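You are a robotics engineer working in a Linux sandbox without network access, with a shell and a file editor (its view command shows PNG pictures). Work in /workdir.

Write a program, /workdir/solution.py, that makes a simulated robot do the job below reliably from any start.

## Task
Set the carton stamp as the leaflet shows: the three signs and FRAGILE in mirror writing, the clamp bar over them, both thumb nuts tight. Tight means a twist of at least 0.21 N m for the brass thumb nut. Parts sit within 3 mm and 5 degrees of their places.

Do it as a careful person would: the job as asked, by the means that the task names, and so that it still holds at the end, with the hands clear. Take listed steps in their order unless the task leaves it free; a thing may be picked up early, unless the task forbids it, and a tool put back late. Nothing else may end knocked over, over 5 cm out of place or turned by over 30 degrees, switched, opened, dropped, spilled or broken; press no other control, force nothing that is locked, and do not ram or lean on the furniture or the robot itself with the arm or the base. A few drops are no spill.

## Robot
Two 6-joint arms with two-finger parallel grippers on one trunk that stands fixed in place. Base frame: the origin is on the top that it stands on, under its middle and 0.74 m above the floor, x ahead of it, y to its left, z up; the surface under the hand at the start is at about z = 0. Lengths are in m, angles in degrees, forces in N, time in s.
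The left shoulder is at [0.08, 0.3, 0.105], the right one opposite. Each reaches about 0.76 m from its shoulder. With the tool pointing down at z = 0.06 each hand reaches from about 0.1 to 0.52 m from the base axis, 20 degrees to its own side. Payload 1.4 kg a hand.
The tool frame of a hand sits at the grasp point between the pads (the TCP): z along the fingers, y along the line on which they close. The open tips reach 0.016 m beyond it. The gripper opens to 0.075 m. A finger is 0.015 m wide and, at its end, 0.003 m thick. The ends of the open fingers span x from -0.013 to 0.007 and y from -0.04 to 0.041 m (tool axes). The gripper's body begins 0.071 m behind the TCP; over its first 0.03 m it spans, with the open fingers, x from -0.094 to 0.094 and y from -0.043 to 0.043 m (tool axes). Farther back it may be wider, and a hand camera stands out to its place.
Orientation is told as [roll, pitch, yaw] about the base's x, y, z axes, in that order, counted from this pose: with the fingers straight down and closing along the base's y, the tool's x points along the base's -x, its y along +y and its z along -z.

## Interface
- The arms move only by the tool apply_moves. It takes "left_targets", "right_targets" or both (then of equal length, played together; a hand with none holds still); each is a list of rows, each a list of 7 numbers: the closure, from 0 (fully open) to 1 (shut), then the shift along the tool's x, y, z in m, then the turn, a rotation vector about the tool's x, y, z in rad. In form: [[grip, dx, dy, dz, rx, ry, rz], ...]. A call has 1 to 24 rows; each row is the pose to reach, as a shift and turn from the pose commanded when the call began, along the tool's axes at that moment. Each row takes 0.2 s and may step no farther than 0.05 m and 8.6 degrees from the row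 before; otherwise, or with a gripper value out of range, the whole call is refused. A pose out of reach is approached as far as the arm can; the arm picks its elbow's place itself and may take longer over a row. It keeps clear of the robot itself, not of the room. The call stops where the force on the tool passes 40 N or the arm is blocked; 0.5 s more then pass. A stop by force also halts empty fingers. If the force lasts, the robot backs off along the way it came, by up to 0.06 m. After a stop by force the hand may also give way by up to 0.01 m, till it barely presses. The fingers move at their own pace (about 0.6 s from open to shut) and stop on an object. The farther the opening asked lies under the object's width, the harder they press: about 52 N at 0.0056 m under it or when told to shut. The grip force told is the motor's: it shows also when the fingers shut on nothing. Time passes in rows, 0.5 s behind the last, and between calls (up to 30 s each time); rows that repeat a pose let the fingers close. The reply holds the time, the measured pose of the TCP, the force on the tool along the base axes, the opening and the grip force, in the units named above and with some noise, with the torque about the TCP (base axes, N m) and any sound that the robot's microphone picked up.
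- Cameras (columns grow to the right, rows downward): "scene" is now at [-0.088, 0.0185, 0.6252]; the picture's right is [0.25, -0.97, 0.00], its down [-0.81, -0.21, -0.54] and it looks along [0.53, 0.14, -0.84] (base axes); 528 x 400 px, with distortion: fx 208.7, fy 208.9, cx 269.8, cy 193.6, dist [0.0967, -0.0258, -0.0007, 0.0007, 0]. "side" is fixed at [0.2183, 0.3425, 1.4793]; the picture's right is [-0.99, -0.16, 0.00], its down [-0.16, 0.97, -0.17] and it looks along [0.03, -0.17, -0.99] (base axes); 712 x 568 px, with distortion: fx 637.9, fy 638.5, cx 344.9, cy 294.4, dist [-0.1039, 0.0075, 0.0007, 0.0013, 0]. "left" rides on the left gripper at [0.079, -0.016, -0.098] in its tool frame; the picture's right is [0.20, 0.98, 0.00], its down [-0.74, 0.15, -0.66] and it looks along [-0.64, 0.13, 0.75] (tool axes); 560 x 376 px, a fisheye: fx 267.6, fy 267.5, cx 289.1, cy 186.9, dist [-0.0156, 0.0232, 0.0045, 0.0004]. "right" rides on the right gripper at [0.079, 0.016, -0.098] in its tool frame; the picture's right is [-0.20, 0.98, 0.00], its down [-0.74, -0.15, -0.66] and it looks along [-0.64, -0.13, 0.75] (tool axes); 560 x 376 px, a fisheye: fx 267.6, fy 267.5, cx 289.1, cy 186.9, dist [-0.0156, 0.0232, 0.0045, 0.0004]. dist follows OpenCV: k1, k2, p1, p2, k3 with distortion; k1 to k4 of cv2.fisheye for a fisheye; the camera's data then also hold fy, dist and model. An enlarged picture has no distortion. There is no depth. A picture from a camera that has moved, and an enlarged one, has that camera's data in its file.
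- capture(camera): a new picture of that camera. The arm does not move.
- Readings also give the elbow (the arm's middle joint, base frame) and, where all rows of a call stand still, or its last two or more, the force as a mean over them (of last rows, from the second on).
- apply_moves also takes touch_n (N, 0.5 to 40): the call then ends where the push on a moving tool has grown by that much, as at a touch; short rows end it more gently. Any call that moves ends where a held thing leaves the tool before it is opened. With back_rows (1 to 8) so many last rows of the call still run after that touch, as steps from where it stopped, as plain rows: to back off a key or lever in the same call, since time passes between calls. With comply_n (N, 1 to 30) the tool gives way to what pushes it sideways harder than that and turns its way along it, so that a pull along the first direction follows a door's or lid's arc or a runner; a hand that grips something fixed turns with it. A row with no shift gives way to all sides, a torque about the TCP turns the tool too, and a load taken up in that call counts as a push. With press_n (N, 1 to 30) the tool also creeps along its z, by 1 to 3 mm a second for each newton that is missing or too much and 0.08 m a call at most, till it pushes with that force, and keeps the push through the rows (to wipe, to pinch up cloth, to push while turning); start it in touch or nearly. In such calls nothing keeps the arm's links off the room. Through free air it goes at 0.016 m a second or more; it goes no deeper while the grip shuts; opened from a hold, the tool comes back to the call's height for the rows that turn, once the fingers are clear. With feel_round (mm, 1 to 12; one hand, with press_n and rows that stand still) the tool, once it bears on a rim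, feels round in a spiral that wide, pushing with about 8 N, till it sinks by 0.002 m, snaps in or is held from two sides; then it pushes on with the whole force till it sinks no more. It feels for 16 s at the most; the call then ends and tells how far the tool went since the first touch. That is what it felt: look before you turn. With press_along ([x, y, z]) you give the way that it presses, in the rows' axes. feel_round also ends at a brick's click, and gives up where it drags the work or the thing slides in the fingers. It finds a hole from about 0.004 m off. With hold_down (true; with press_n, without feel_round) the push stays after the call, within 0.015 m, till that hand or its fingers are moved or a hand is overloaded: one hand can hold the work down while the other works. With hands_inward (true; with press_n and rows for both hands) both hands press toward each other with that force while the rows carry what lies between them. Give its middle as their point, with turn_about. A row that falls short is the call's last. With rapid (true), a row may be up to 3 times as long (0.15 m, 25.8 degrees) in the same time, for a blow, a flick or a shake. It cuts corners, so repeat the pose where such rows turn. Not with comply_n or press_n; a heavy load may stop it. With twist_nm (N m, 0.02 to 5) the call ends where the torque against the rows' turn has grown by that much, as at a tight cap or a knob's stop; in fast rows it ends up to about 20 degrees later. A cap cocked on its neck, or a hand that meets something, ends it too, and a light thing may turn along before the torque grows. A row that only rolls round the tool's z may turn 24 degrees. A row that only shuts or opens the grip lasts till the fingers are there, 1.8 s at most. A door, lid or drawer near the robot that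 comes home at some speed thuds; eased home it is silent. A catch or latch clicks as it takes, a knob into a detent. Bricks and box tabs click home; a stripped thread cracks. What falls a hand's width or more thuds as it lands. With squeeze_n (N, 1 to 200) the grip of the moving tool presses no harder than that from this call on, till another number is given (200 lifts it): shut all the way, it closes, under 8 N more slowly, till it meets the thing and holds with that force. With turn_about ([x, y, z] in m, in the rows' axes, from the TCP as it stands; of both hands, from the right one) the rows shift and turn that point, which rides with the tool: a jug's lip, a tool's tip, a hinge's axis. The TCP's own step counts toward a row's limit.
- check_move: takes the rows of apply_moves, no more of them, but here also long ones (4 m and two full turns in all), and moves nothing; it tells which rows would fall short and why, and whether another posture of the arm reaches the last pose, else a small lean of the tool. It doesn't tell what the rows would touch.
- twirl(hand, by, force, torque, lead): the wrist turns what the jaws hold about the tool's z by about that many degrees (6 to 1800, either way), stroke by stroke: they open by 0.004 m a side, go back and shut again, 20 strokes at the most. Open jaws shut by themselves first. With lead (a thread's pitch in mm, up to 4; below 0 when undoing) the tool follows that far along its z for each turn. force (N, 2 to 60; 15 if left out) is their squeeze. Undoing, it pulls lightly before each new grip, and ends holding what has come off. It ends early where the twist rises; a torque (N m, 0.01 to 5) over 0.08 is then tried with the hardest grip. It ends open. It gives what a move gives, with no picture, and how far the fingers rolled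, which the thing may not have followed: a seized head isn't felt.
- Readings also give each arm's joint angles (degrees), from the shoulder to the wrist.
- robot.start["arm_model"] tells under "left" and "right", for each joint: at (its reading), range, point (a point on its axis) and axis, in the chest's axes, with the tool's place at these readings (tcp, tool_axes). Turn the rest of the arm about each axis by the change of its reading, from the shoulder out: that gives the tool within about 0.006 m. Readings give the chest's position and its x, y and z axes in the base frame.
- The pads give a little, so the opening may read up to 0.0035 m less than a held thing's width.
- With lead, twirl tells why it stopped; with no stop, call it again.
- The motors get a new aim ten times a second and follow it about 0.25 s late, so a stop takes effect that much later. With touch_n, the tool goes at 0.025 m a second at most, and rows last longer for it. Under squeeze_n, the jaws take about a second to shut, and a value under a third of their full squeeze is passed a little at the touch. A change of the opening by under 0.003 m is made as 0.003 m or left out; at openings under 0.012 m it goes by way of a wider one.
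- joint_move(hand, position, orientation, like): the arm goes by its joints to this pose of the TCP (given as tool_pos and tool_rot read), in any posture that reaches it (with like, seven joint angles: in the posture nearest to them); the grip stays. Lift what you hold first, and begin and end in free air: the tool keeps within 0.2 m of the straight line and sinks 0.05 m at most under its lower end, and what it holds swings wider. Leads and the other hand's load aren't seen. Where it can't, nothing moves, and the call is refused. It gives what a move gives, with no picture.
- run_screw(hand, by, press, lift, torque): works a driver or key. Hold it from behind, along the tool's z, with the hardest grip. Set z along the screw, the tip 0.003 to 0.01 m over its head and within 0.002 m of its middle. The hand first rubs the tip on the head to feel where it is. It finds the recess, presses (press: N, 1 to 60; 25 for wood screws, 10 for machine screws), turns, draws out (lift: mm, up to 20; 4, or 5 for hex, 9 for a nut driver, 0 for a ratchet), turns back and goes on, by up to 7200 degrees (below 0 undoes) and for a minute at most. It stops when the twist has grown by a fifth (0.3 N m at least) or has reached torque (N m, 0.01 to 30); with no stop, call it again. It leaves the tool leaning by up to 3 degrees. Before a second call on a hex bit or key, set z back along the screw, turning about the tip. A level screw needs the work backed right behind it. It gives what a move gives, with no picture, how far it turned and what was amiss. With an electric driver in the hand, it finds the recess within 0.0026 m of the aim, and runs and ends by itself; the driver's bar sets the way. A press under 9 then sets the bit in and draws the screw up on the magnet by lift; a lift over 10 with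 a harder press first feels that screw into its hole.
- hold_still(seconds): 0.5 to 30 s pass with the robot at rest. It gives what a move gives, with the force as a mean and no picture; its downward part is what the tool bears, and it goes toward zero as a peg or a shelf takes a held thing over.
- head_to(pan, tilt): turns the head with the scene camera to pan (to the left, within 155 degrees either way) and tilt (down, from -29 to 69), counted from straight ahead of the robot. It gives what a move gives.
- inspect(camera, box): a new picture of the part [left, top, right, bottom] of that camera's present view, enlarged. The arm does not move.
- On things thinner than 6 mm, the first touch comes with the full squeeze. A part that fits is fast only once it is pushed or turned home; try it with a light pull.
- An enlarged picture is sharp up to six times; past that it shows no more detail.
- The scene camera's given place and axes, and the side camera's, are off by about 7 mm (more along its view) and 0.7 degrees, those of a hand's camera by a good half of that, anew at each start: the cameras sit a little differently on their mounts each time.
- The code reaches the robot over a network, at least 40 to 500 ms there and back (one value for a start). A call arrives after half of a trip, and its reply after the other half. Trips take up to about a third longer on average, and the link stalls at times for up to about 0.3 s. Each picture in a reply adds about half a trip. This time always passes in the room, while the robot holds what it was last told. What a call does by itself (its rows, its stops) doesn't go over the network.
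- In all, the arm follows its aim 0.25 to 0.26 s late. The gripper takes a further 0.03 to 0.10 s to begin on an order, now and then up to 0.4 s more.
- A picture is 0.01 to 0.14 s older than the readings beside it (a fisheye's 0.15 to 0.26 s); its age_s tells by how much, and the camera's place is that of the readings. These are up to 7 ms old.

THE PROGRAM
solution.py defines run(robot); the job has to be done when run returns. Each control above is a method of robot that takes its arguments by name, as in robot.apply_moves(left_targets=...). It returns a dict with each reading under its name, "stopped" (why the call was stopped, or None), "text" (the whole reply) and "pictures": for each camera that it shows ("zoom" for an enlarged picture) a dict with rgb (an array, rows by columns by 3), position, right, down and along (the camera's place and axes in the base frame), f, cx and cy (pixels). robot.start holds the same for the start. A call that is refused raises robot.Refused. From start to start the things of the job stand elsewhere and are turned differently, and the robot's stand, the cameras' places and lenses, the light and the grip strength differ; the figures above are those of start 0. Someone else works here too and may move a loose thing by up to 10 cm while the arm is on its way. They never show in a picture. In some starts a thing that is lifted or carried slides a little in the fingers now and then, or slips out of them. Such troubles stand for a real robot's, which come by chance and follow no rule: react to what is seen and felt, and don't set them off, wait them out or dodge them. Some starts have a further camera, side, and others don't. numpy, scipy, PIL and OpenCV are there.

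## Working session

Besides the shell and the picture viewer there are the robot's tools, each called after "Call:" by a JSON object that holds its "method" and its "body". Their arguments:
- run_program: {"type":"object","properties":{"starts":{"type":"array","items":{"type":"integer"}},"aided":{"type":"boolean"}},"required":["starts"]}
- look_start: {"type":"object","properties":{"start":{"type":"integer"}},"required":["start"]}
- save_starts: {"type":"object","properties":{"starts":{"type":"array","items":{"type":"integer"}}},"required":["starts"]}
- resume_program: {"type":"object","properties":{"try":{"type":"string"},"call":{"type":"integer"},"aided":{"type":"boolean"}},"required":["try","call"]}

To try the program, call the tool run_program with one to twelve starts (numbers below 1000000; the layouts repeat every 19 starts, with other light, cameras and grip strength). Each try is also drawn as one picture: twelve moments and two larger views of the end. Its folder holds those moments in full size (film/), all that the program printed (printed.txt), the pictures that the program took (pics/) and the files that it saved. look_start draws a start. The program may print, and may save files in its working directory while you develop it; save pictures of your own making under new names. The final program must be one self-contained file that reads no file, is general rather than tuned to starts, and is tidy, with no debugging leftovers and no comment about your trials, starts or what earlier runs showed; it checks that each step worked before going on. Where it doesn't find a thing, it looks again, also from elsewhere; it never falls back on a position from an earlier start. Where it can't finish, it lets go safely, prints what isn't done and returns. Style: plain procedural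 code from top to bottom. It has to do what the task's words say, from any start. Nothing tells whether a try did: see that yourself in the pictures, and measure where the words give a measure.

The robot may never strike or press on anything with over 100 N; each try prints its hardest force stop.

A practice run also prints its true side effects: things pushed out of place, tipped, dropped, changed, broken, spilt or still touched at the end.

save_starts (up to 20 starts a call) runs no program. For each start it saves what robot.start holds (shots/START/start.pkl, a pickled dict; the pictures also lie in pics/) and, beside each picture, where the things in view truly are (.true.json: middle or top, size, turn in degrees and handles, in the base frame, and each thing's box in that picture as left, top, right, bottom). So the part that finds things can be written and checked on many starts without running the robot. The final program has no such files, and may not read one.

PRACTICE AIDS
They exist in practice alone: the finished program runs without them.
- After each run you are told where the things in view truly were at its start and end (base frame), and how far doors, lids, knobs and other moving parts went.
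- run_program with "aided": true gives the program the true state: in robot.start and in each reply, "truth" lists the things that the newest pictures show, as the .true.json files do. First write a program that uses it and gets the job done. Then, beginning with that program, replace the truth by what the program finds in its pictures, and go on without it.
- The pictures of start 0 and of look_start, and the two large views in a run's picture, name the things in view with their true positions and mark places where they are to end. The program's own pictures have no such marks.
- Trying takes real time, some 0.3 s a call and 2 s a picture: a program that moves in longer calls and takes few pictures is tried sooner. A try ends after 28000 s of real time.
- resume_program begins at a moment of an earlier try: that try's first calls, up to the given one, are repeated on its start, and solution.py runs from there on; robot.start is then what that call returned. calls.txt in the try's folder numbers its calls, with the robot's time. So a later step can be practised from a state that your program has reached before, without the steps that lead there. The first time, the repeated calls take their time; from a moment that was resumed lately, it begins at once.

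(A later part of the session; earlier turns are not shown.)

```bash
cd /workdir
cat src/pb_steps.py
```

```text
# ---------------------------------------------------------------- picking up and putting down


def filled(world):
    return [name for name in world["done"] if name in POCKETS]


def measure_held(arm):
    """Measures how the held part sits in the hand. Tells whether it was seen there."""
    name, held = arm["holds"], arm["held"]
    picture = shoot(arm) if name == "bar" else shoot(arm, place(held, part_middle(name)), 0.075)
    to_camera = inv(picture["in_tool"])
    covers = [place(to_camera, corners) for corners in hand_solids(arm["width"])]
    reaches = [8, 5, 3, 2, 2] if name == "bar" else [20, 12, 7, 4, 2.5, 2]

    def fit(x, z, pitch, reaches=reaches):
        slid = pose(TIPS + (x * MM, 0, z * MM), turn("y", pitch)) @ pose(-TIPS) @ held
        return fit_shape(picture, functools.partial(part_edges, name), to_camera @ slid,
                         [3 * MM, MM, 3 * MM, 2, 5, 2], reaches, covers, pivot=to_camera @ pose(TIPS))

    unmoved = fit(0, 0, 0, reaches[-3:])
    results = [fit(*slide) for slide in ((0, 0, 0), (1.5, -1.5, -1.5), (-1.5, 1.5, 1.5))]
    if best_fit(results + [unmoved])["share"] < 0.5:
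        results += [fit(*slide) for slide in itertools.product((-4, 0, 4), (-4, 0, 4, 8), (-12, 0, 12))]
    result = best_fit(results) if merit(best_fit(results)) > 1.08 * merit(unmoved) else unmoved
    seen = picture["in_tool"] @ result["pose"]
    print("held", name, round(result["share"], 2), np.r_[(seen - held)[:3, 3] * 1e3, np.degrees(to_vector(seen @ inv(held))[3:])].round(1))  # DEV
    if result["share"] > 0.35:
        arm["held"] = seen
    return result["share"] > 0.35


def still_holds(arm):
    return arm["width"] > arm["grasp"]["width"] - 4 * MM


def held_pose(arm):
    return where(arm) @ arm["held"]


def let_go(arm):
    """Opens the fingers just enough and lifts them clear."""
    arm["holds"] = None
    set_grip(arm, max(arm["opening"], arm["grasp"]["opening"]))
    rise(arm, max(0.055 - place(aimed(arm), TIPS)[2], 0.03))


def carry_height(name, frame):
    """How far a part at frame is lifted to be carried; one that leans swings lower as it turns."""
    return CARRY_Z - lowest(name, frame) + (0.015 if tilt_of(frame) > 7 else 0)


def come_down(world, arm, target):
    """Lowers the open fingers round a part, again if they come to rest well off. Gives their miss."""
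    correction = np.zeros(3)
    for last in (False, False, True):
        approach(world, arm, pose(correction) @ target, 0.045)
        miss = place(where(arm), TIPS) - place(target, TIPS)
        print("grasp", (miss * 1e3).round(1))  # DEV
        if last or abs(miss).max() < 2.2 * MM or miss[2] > 4 * MM:
            return miss
        correction -= np.clip(0.7 * miss, -2.5 * MM, 2.5 * MM)
        rise(arm, 0.045)


def pick(world, name, grasp):
    """Looks at a part, takes it and lifts it. Tells whether the hand now holds it."""
    arm, planned = grasp["arm"], settled(world, world["parts"][name])
    take_turn(world, arm)
    roomy = robot_clearance(world, place(planned @ grasp["tool"], hand_points(FULL_OPENING))) > 0.025
    set_grip(arm, min(grasp["opening"] + 0.02 * roomy, FULL_OPENING))
    arrived = approach(world, arm, raised(planned @ grasp["tool"], 0.055))
    if not look_for(world, arm, name, planned) or not arrived:
        arm["failures"].append(planned @ grasp["tool"])
        return False
    frame = nearest_alike(name, world["parts"][name], planned)
    moved = to_vector(inv(planned) @ frame)
    if (norm(moved[:3]) > 0.025 or np.degrees(norm(moved[3:])) > 16 or np.degrees(norm(moved[3:5])) > 9
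            or grasp_cost(world, grasp, frame, obstacles(world, name)) == np.inf):
        arm["failures"].append(raised(planned @ grasp["tool"], 0.04))
        return False
    target = frame @ grasp["tool"]
    arm["opening"], arm["grasp"] = grasp["opening"], grasp
    if norm(come_down(world, arm, target)) < 4 * MM:
        arm["holds"], arm["held"] = name, inv(where(arm)) @ frame
        arm["held"][1, 3] = inv(grasp["tool"])[1, 3]
        set_grip(arm, 0)
    print("width", arm["width"])  # DEV
    if arm["holds"] and -3.5 * MM < arm["width"] - grasp["width"] < 1.5 * MM:
        rise(arm, carry_height(name, frame) + 4 * MM)
        if still_holds(arm):
            measure_held(arm)
            return True
        print("LOST after lift", arm["width"], arm["reply"]["stopped"])  # DEV
        lose(world, name, frame)
    arm["failures"].append(target)
    let_go(arm)
    return False


def carry_over(world, arm, goal):
    """Brings the held part over goal. Tells whether it is still held."""
    for _ in range(3):
        arrived = approach(world, arm, raised(goal, carry_height(arm["holds"], goal)) @ inv(arm["held"]))
        if arrived or not still_holds(arm):
            break
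    return still_holds(arm) and measure_held(arm)


def put_down(world, arm, spot=None):
    """Puts the held part on the bare table, at spot if that is free."""
    name = arm["holds"]
    for _ in range(3):
        if spot is None and still_holds(arm):
            finals = final_grasps(world, name, obstacles(world, name))
            spot = best_detour(world, name, held_pose(arm), [(0, arm["grasp"])], finals)[2]
        if spot is None or not carry_over(world, arm, spot) and not still_holds(arm):
            break
        scan(world, shoot(arm), spot[:2, 3], (0.1, 0.1))
        target, height = spot @ inv(arm["held"]), carry_height(name, spot)
        boxes = obstacles(world, name)
        if (clearance(place(spot, box_corners(*part_box(name))), boxes) > 6 * MM
                and clearance(place(target, hand_points(arm["grasp"]["opening"])), boxes) > MM):
            approach(world, arm, raised(target, -2 * MM), height)
            if lowest(name, held_pose(arm)) < 5 * MM:
                break
            rise(arm, height)
        arm["failures"].append(target)
        spot = None
    frame = held_pose(arm)
    if still_holds(arm) and tilt_of(frame) < 12:
        world["parts"][name] = flattened(frame)
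    else:
        print("LOST or tipped", name, arm["width"], round(tilt_of(frame)))  # DEV
        lose(world, name, frame)
    let_go(arm)


# ---------------------------------------------------------------- setting the parts

# Twists in N m as the motors tell them; their friction adds up to 0.15 to the nut's own.
WANTED_TWIST, LEAST_TWIST = 0.5, 0.38


def look_at_chase(world, arm):
    """The chase's pose as this arm sees it from where it is, or None."""
    picture = shoot(arm)
    to_camera = inv(picture["eye"])
    covers = [place(inv(world["chase"]) @ world["parts"][name], corners)
              for name in world["done"] if name not in POCKETS for corners in part_solids(name)]
    shape = functools.partial(chase_edges, filled=filled(world), covers=covers)
    result = fit_shape(picture, shape, to_camera @ world["chase"], [2 * MM, 2 * MM, MM, 0.25, 0.25, 0.5],
                       [6, 4, 3, 2, 2], picture["covers"], pivot=to_camera @ flat_pose(*where(arm)[:2, 3]))
    seen = picture["eye"] @ result["pose"]
    print("chase", round(result["share"], 2), round(result["met"]), (to_vector(inv(world["chase"]) @ seen) * [1e3, 1e3, 1e3, 57.3, 57.3, 57.3]).round(2))  # DEV
    return seen if result["share"] > 0.4 else None


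def fitting_points(name):
    """The points of a part's sole that have to meet their places."""
    if name in POCKETS:
        return np.array([block_size(name) * (1, 1, 0), block_size(name) * (-1, -1, 0)])
    return STUDS * (0, 1, 0) if name == "bar" else np.zeros((1, 3))


def misses(arm, goal):
    points = fitting_points(arm["holds"])
    return place(held_pose(arm), points) - place(goal, points)


def line_up(world, arm, goal, height, drop):
    """Lets the held part down to height above goal until it comes to rest within a hair of the line."""
    aim = raised(goal, height)
    for attempt in range(5):
        approach(world, arm, aim @ inv(arm["held"]), drop)
        miss = misses(arm, raised(goal, height))
        print("  line", (miss * 1e3).round(1).tolist())  # DEV
        if not still_holds(arm) or norm(miss[:, :2], axis=1).max() < (0.7 + 0.1 * attempt) * MM:
            break
        aim = aim @ from_vector(-0.4 * to_vector(inv(raised(goal, height)) @ held_pose(arm)))
        if attempt < 4:
            rise(arm, drop)
    return aim


def seating_error(arm, tool):
    """How far off a seated part seemed to be when this hand set others, turned much as at tool."""
    weights = [0.3 + 0.7 * max(other[:3, 0] @ tool[:3, 0], 0) ** 2 for other, _ in arm["seatings"]]
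    return sum(weight * miss for weight, (_, miss) in zip(weights, arm["seatings"])) / (0.4 + sum(weights))


def insert(world, arm, goal):
    """Lowers the held part into its pocket or onto its studs. Tells whether it went down."""
    name = arm["holds"]
    rim = PLATE_Z if name in POCKETS else STUD_Z
    seat = raised(goal, NUT_START_Z - goal[2, 3]) if name in NUTS else goal
    for attempt in range(10):
        if not carry_over(world, arm, goal):
            return False
        fingers = place(seat @ inv(arm["held"]), hand_points(arm["width"]))
        if clearance(fingers, obstacles(world, name)) < 0.3 * MM:
            print("TOO CLOSE", name)  # DEV
            return False
        chase = look_at_chase(world, arm)
        if chase is None:
            world["chase_unseen"] = True
            return False
        target = chase @ inv(world["chase"]) @ seat
        nudge = turn("z", 137 * attempt)[:2, 0] * min(attempt * 0.5, 1) * MM
        nudge += seating_error(arm, target @ inv(arm["held"]))
        print("  nudge", (nudge * 1e3).round(1))  # DEV
        height = rim + 3.5 * MM - seat[2, 3]
        aim = line_up(world, arm, flat_pose(*nudge) @ target, height, 0.025)
        tool = aim @ inv(arm["held"])
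        play(arm, sinking(arm, tool, raised(tool, -height - 3 * MM), 3 * MM))
        print("  sunk", (misses(arm, target) * 1e3).round(1).tolist(), arm["reply"][arm["name"] + "_force"], arm["reply"]["stopped"])  # DEV
        if not still_holds(arm):
            return False
        if name in NUTS:
            measure_held(arm)
        miss = misses(arm, target)
        if miss[:, 2].max() < 2.5 * MM:
            arm["seatings"].append((where(arm), np.clip(miss[:, :2].mean(0), -1.5 * MM, 1.5 * MM)))
            return True
        rise(arm, CARRY_Z - seat[2, 3])
    return False


def look_at_nut(arm, name, guess):
    """The pose of a nut on its stud below the hand, or None."""
    picture = shoot(arm, place(inv(where(arm)) @ guess, (0, 0, NUT_Z / 2)), 0.08)
    result = best_fit(fit_part(picture, name, guess @ flat_pose(0, 0, yaw), 2 * MM, 10) for yaw in (0, 15))
    print("  nut", round(result["share"], 2), (result["pose"][:3, 3] * 1e3).round(1), round(tilt_of(result["pose"]), 1))  # DEV
    return result["pose"] if result["share"] > 0.4 else None


def grip_nut(world, arm, name, nut):
    """Comes down round a nut on its stud, the wrist wound back, and takes hold. Gives its pose, or None."""
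    arm["grasp"], correction = make_grasp(arm, name, 0, 0, 0), np.zeros(3)
    for _ in range(5):
        target = stroke_pose(arm, flat_pose(*nut[:2, 3], 0, max(nut[2, 3] - MM, NUT_SEAT_Z + 2 * MM)), STROKE / 2)
        approach(world, arm, pose(correction) @ target, 0.02)
        seen = look_at_nut(arm, name, nut)
        if seen is not None:
            tips = place(where(arm), TIPS)
            miss = tips - place(target, TIPS) - (seen - nut)[:3, 3] * (1, 1, 0)
            print("  grip", (miss * 1e3).round(1))  # DEV
            if norm(miss[:2]) < 2.5 * MM and abs(miss[2]) < 2.5 * MM:
                set_grip(arm, 0)
                if still_holds(arm) and norm(place(where(arm), TIPS) - tips) < 5 * MM:
                    return seen
                print("SQUEEZED", arm["width"])  # DEV
            nut, correction = seen, correction - np.clip(0.6 * miss, -2 * MM, 2 * MM)
        release_nut(arm)
    return None


def release_nut(arm):
    arm["holds"] = None
    set_grip(arm, 2 * NUT_RADIUS + 16 * MM)
    rise(arm, 0.018)


def stroke(arm, step):
    """Turns the held nut on by a stroke, step degrees a row. Tells whether it ran freely."""
    start = aimed(arm)
    waypoints = [joints_for(arm, start @ pose(rotation=turn("z", angle))) for angle in np.linspace(0, STROKE, 19)]
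    return play(arm, paced(arm, waypoints, least=round(STROKE / step)), twist_nm=0.25)


def wrench(arm):
    """Turns the held nut on in small steps. Tells whether it withstood a tight nut's twist."""
    start, most = aimed(arm), 0.0
    for angle in np.arange(2, 37, 2):
        play(arm, [joints_for(arm, start @ pose(rotation=turn("z", angle)))] * 3)
        most = max(most, arm["reply"][arm["name"] + "_torque"][2])
        if most > WANTED_TWIST:
            break
    print("wrench", angle, most)  # DEV
    play(arm, [joint_angles(arm, arm["read"])] * 2)
    return most > LEAST_TWIST


def screw_down(world, arm, name, nut):
    """Runs a nut down its stud stroke by stroke. Tells whether it is home and tight."""
    stiff = False
    if arm["holds"]:
        stroke(arm, 8)
    for _ in range(40):
        release_nut(arm)
        nut = grip_nut(world, arm, name, nut)
        if nut is None:
            return False
        low = nut[2, 3] < NUT_SEAT_Z + 2.5 * MM
        if stiff and low and wrench(arm):
            release_nut(arm)
            return look_at_nut(arm, name, nut) is not None
        stiff = not (stiff and low) and not stroke(arm, 4 if low else 8)
    release_nut(arm)
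    return False


def is_set(world, arm, name, seat):
    """Looks whether a block or the bar lies in its seat."""
    chase = look_at_chase(dict(world, done={*world["done"], name}, parts={**world["parts"], name: seat}), arm)
    seat = seat if chase is None else chase @ inv(world["chase"]) @ seat
    if name == "bar":
        picture = shoot(arm)
        picture["covers"] += solids_near(world, picture, seat[:2, 3], skip=name)
        result = fit_part(picture, name, seat, 1.5 * MM, 3)
    else:
        result = measure_upright(world, arm, name, seat, 1.5 * MM)
    off = place(result["pose"], fitting_points(name)) - place(seat, fitting_points(name))
    sight = place(seat, fitting_points(name)) - (where(arm) @ mount(arm))[:3, 3]
    across = norm(np.cross(off, unit(sight)), axis=1).max()
    print("is_set", name, round(result["share"], 2), round(across * 1e3, 1), (off * 1e3).round(1).tolist())  # DEV
    return result["share"] > 0.3 and across < 2.5 * MM and abs(off).max() < 5.5 * MM


def seat_under(world, name):
    """The seat in which a part already lies, or on whose stud a nut already sits, or None."""
    frame, points = world["parts"][name], fitting_points(name)
    for seat in seats_of(world, name):
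        off = place(frame, points) - place(seat, points)
        low = off[:, 2].max() < (12 if name in NUTS else 3) * MM
        if low and abs(off[:, :2]).max() < 4 * MM and tilt_of(frame) < 12:
            return seat
    return None


def bring(world, name):
    """Moves a part once, to its place or to a spot for a new grasp. Gives the arm if it got to its place."""
    grasp, goal = plan_move(world, name)
    if grasp is None:
        print("NO PLAN", name, world["parts"][name][:3, 3], tilt_of(world["parts"][name]))  # DEV
        lose(world, name, world["parts"][name])
        return None
    arm = grasp["arm"]
    print("PLAN", name, arm["reply"]["clock"], arm["name"], grasp["yaw"], grasp["lean"], goal[:3, 3].round(3))  # DEV
    if not pick(world, name, grasp):
        return None
    if not on_chase(world, goal[:2, 3]):
        put_down(world, arm, goal)
    elif not insert(world, arm, goal):
        put_down(world, arm)
    else:
        world["parts"][name] = held_pose(arm) if name in NUTS else goal
        if name not in NUTS:
            let_go(arm)
        return arm
    return None


def set_part(world, name):
    """Finds a part and sets it in its place. Tells whether it was seen there in the end."""
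    for _ in range(16):
        if world.pop("chase_unseen", False):
            follow_chase(world)
        if name not in world["parts"] and not search(world, name):
            return False
        arm = bring(world, name) if seat_under(world, name) is None else hover_over(world, world["parts"][name][:2, 3])
        if arm is None:
            continue
        frame = world["parts"][name]
        seat = min(seats_of(world, name), key=lambda seat: norm(seat - frame, axis=0) @ (0.01, 0.01, 0, 1))
        if screw_down(world, arm, name, frame) if name in NUTS else is_set(world, arm, name, seat):
            world["parts"][name] = seat
            return True
        print("NOT SET", name)  # DEV
        lose(world, name, frame)
    return False


def review(world):
    """Looks at every block again before the bar covers it, and strikes off those that are not set."""
    doubtful = filled(world)
    for yaw in (0, 70):
        arm = hover_over(world, world["chase"][:2, 3], yaw)
        doubtful = [name for name in doubtful if not is_set(world, arm, name, world["parts"][name])]
        if not doubtful:
            return
    print("REVIEW", doubtful)  # DEV
    for name in doubtful:
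        world["done"].remove(name)
        lose(world, name, world["parts"][name])
```

```bash
cd /workdir && cat src/p1_head.py src/p5_arm.py; for d in runs/046_start*; do echo $d $(grep -c head_to $d/calls.txt) $(grep -c joint_move $d/calls.txt) $(grep -c check_move $d/calls.txt); done
```

```text
"""Sets the carton stamp: three signs, FRAGILE, the clamp bar and two thumb nuts.

The head camera finds the parts. Each arm measures its own errors against the type chase, and
every grasp and every insertion is aimed with the hand camera by fitting the part's known shape
to the edges in the picture. Lengths are in m and angles in degrees unless said otherwise.
"""
import functools
import itertools
import math

import cv2
import numpy as np
from numpy.linalg import inv, norm
from scipy.ndimage import gaussian_filter
from scipy.optimize import least_squares
from scipy.spatial import ConvexHull
from scipy.spatial.transform import Rotation

MM = 0.001

# ---------------------------------------------------------------- the arms
# A "read" pose is one as the motors tell it and as the rows command it. All other poses are true
# ones, in a frame in which the table top is z = 0. Each arm's measured errors link the two.

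DOWN = np.diag([-1.0, 1.0, -1.0])
WRIST = np.array([-0.044, 0, -0.1663])
LINKS = np.array([0.264, 0.25225, 0.074])
ELBOW_BEND = 13.76
JOINT_LOW = np.array([-148, -88, 2, -88, 2, -118])
JOINT_HIGH = np.array([173, 118, 175, 88, 178, 118])
# By friction a joint stays put within SLACK of its aim, and it ends a slow move LAG behind it.
SLACK = np.array([0.5, 1.3, 1.3, 0.9, 0.7, 0.85])
LAG = np.array([0.25, 0.65, 0.5, 0.47, 0.32, 0.35])
SINKING = np.array([1, 1, 1, -1, 1, 1])
FULL_OPENING = 0.075
# The expected size of an arm's errors: its stand (6), joint zeros (6), sag (3), camera mount (6).
ERROR_SIZES = np.r_[[10 * MM] * 3, np.radians([1, 1, 1.5]), [1, 1.5, 2, 2.5, 2.5, 2.5], [0.7, 0.7, 1],
                    [0.3 * MM, 0.3 * MM, 0.5 * MM], np.radians([0.3] * 3)]


def shoulder(arm):
    return np.array([0.06, 0.3 * arm["side"], 0.105])


def link_angles(joints):
    return np.radians(np.cumsum(joints[1:4]) - (0, ELBOW_BEND, 0))


def tool_pose(arm, joints):
    side, angles = arm["side"], link_angles(joints)
    swing = turn("z", -side * joints[0])
    wrist = shoulder(arm) + swing @ (0.02 + LINKS @ np.sin(angles), 0, LINKS @ np.cos(angles))
    rotation = (swing @ turn("y", sum(joints[1:4]) - 180) @ turn("x", side * (joints[4] - 90))
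                @ turn("z", side * joints[5]) @ DOWN)
    return pose(wrist - rotation @ WRIST, rotation)


def joint_angles(arm, tool):
    """The joint angles for a pose; one that is too far away gives an elbow beyond its limit."""
    side = arm["side"]
    x, y, z = place(tool, WRIST) - shoulder(arm)
    swing = math.degrees(math.atan2(y, x))
    hand = turn("z", -swing) @ tool[:3, :3] @ DOWN
    pitch = math.atan2(hand[0, 2], hand[2, 2])
    out, up = math.hypot(x, y) - 0.02 + LINKS[2] * math.sin(pitch), z + LINKS[2] * math.cos(pitch)
    cosine = (out * out + up * up - LINKS[0] ** 2 - LINKS[1] ** 2) / (2 * LINKS[0] * LINKS[1])
    bend = math.acos(max(cosine, -1)) if cosine < 1 else -1.0
    upper = math.atan2(out, up) - math.atan2(LINKS[1] * math.sin(bend), LINKS[0] + LINKS[1] * cosine)
    upper, elbow = math.degrees(upper), math.degrees(bend) + ELBOW_BEND
    return np.array([-side * swing, upper, elbow, math.degrees(pitch) + 180 - upper - elbow,
                     90 - side * math.degrees(math.asin(hand[1, 2])),
                     side * math.degrees(math.atan2(hand[1, 0], hand[1, 1]))])


def joint_errors(errors, joints):
    upper, fore, hand = np.sin(link_angles(joints))
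    return errors[6:12] + np.r_[0, errors[12:15] * (upper + 0.6 * fore, fore, hand), 0, 0]


def true_tool(arm, joints, errors=None):
    errors = arm["errors"] if errors is None else errors
    return from_vector(errors[:6]) @ tool_pose(arm, joints + joint_errors(errors, joints))


def joints_for(arm, tool):
    """The joint readings at which the tool truly has this pose."""
    joints = joint_angles(arm, arm["from_world"] @ tool)
    return joints - joint_errors(arm["errors"], joints - arm["errors"][6:12])


def joint_room(arm, tool):
    """How far the joints are from their limits, and the elbow from straight, in degrees."""
    joints = joints_for(arm, tool)
    return min((joints - JOINT_LOW).min(), (JOINT_HIGH - joints).min(), joints[2] - 30)


def take_reading(arm, reply):
    angles = reply[arm["name"] + "_tool_rot"]
    rotation = Rotation.from_euler("xyz", angles, degrees=True).as_matrix() @ DOWN
    arm["read"] = pose(reply[arm["name"] + "_tool_pos"], rotation)
    arm["width"] = reply[arm["name"] + "_grip_width"]
    arm["reply"] = reply


def where(arm):
    """The true pose of the tool."""
    return true_tool(arm, joint_angles(arm, arm["read"]))


def aimed(arm):
    """The true pose that the tool is told to have."""
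    return true_tool(arm, joint_angles(arm, arm["aim"]))


def rows_for(arm, path):
    back = inv(arm["aim"])
    closure = float(np.clip(1 - arm["opening"] / FULL_OPENING, 0, 1))
    steps = np.array([to_vector(back @ tool_pose(arm, joints)) for joints in path])
    for before, after in zip(steps[:, 3:], steps[1:, 3:]):
        if norm(after - before) > np.pi:
            after -= 2 * np.pi * unit(after)
    return {arm["name"] + "_targets": [[closure, *step] for step in steps.tolist()]}


def play(arm, path, **options):
    """Runs through a list of joint angles, one row each. Tells whether it got to the end."""
    for first in range(0, len(path), 24):
        rows = path[first:first + 24]
        try:
            reply = arm["robot"].apply_moves(**rows_for(arm, rows), **options)
        except arm["robot"].Refused:
            print("REFUSED rows")  # DEV
            arm["aim"], arm["adrift"] = arm["read"], True
            return False
        take_reading(arm, reply)
        arm["aim"] = tool_pose(arm, rows[-1])
        if reply["stopped"] or "short" in reply["text"]:
            arm["aim"], arm["adrift"] = arm["read"], True
            return False
    return True


def set_aim(arm):
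    """Makes the robot's commanded pose a known one again after a stop. Only in free air."""
    angles = Rotation.from_matrix(arm["aim"][:3, :3] @ DOWN).as_euler("xyz", degrees=True)
    posture = np.insert(joint_angles(arm, arm["aim"]), 2, 0)
    try:
        take_reading(arm, arm["robot"].joint_move(
            hand=arm["name"], position=arm["aim"][:3, 3].tolist(), orientation=angles.tolist(),
            like=posture.tolist()))
        arm["adrift"] = False
    except arm["robot"].Refused:
        arm["aim"] = arm["read"]


def paced(arm, waypoints, stride=0.035, least=1):
    """Rows through joint waypoints that begin and end gently; stride is the longest step."""
    waypoints = np.clip(waypoints, JOINT_LOW + 0.5, JOINT_HIGH - 0.5)
    waypoints = np.vstack([np.linspace(start, end, int(abs(end - start).max() / 4) + 2)
                           for start, end in zip(waypoints, waypoints[1:])])
    tools = [tool_pose(arm, joints) for joints in waypoints]
    steps = [to_vector(inv(before) @ after) for before, after in zip(tools, tools[1:])]
    way = np.r_[0, np.cumsum([max(norm(step[:3]) / stride, np.degrees(norm(step[3:])) / 7.5, 1e-6)
                              for step in steps])]
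    count = max(math.ceil(way[-1]) + 2, least)
    speeds = np.minimum(np.minimum(np.arange(1, count + 1), np.arange(count, 0, -1)) / 3, 1)
    while speeds.sum() < way[-1]:
        speeds = np.insert(speeds, len(speeds) // 2, 1)
    marks = np.cumsum(speeds) / speeds.sum() * way[-1]
    return list(np.array([np.interp(marks, way, column) for column in np.transpose(waypoints)]).T)


def straight(arm, start, end, count=5):
    """Joint waypoints along the straight line between two true poses."""
    step = to_vector(inv(start) @ end)
    return [joints_for(arm, start @ from_vector(step * share)) for share in np.linspace(0, 1, count)]


def set_grip(arm, opening, **options):
    arm["opening"] = opening
    return play(arm, [joint_angles(arm, arm["aim"])] * 2, **options)
runs/046_start113 2 4 24
runs/046_start114 2 4 27
runs/046_start115 1 4 3
runs/046_start116 1 4 83
runs/046_start117 2 4 21
runs/046_start118 2 4 18
runs/046_start119 2 4 57
runs/046_start120 1 4 12
runs/046_start121 1 4 116
runs/046_start122 1 4 39
runs/046_start123 2 4 57
runs/046_start124 1 4 18
```

```bash
cd /workdir && for d in runs/033_start* runs/038_start* runs/039_start* runs/041_start*; do echo $d jm=$(grep -c joint_move $d/calls.txt) stops=$(grep -c "STOP" $d/trace.txt) short=$(grep -c "SHORT" $d/trace.txt) $(grep "STOP" $d/trace.txt | cut -c1-70 | head -2 | tr '\n' '|'); done; for d in runs/043_start*; do echo $d jm=$(grep -c joint_move $d/calls.txt) head=$(grep -c head_to $d/calls.txt); done; grep -n joint_move runs/046_start12[0-4]/calls.txt | cut -d/ -f2- | tr '\n' ' '
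```

```text
runs/033_start20 jm=4 stops=0 short=0
runs/033_start21 jm=4 stops=0 short=0
runs/033_start22 jm=5 stops=0 short=1
runs/033_start23 jm=4 stops=0 short=0
runs/033_start24 jm=6 stops=0 short=2
runs/033_start25 jm=6 stops=2 short=0 [502 960] STOP apply_moves stopped in row 1 (left hand): the held thin|[515 980] STOP apply_moves stopped in row 5 (left hand): the held thin|
runs/033_start26 jm=18 stops=0 short=16
runs/033_start27 jm=4 stops=0 short=0
runs/033_start28 jm=5 stops=1 short=0 [570 1192] STOP apply_moves stopped in row 5 (right hand): the held th|
runs/033_start29 jm=4 stops=0 short=0
runs/038_start30 jm=6 stops=0 short=2
runs/038_start31 jm=8 stops=0 short=4
runs/038_start32 jm=4 stops=0 short=0
runs/038_start33 jm=5 stops=1 short=0 [606 1090] STOP apply_moves stopped in row 5 (right hand): the held th|
runs/038_start34 jm=4 stops=0 short=0
runs/038_start35 jm=6 stops=1 short=1 [677 1235] STOP apply_moves stopped in row 5 (right hand): the held th|
runs/038_start36 jm=5 stops=1 short=0 [348 630] STOP apply_moves stopped in row 17 (right hand): the arm was|
runs/038_start37 jm=4 stops=0 short=0
runs/038_start43 jm=5 stops=0 short=1
runs/038_start45 jm=4 stops=0 short=0
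runs/039_start49 jm=4 stops=0 short=0
runs/039_start50 jm=4 stops=0 short=0
runs/039_start55 jm=3 stops=0 short=0
runs/039_start64 jm=4 stops=0 short=0
runs/041_start70 jm=5 stops=1 short=0 [340 601] STOP apply_moves stopped in row 5 (left hand): the held thin|
runs/041_start71 jm=4 stops=0 short=0
runs/041_start72 jm=4 stops=0 short=0
runs/041_start73 jm=5 stops=0 short=0
runs/041_start74 jm=4 stops=0 short=0
runs/041_start75 jm=4 stops=0 short=0
runs/041_start76 jm=4 stops=0 short=0
runs/041_start77 jm=3 stops=1 short=0 [252 518] STOP apply_moves stopped in row 18 (left hand): the held thi|
runs/041_start78 jm=4 stops=0 short=0
runs/041_start79 jm=4 stops=0 short=0
runs/041_start80 jm=4 stops=0 short=0
runs/041_start81 jm=4 stops=0 short=0
runs/043_start101 jm=4 head=1
runs/043_start102 jm=4 head=1
runs/043_start103 jm=4 head=1
runs/043_start104 jm=4 head=2
runs/043_start105 jm=4 head=1
runs/043_start106 jm=2 head=1
runs/043_start107 jm=4 head=1
runs/043_start108 jm=5 head=2
runs/043_start109 jm=6 head=1
runs/043_start110 jm=4 head=1
runs/043_start111 jm=4 head=1
runs/043_start112 jm=4 head=2
046_start120/calls.txt:1:1 0.8 s joint_move 046_start120/calls.txt:3:3 5.0 s joint_move 046_start120/calls.txt:495:495 924.7 s joint_move 046_start120/calls.txt:740:740 1394.8 s joint_move 046_start121/calls.txt:1:1 0.8 s joint_move 046_start121/calls.txt:3:3 5.3 s joint_move 046_start121/calls.txt:711:711 1243.7 s joint_move 046_start121/calls.txt:849:849 1563.8 s joint_move 046_start122/calls.txt:1:1 0.8 s joint_move 046_start122/calls.txt:3:3 5.0 s joint_move 046_start122/calls.txt:484:484 834.6 s joint_move 046_start122/calls.txt:663:663 1208.7 s joint_move 046_start123/calls.txt:1:1 0.8 s joint_move 046_start123/calls.txt:3:3 4.9 s joint_move 046_start123/calls.txt:624:624 1009.9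 s joint_move 046_start123/calls.txt:782:782 1337.1 s joint_move 046_start124/calls.txt:1:1 1.0 s joint_move 046_start124/calls.txt:3:3 5.9 s joint_move 046_start124/calls.txt:529:529 1174.6 s joint_move 046_start124/calls.txt:684:684 1565.8 s joint_move 
```

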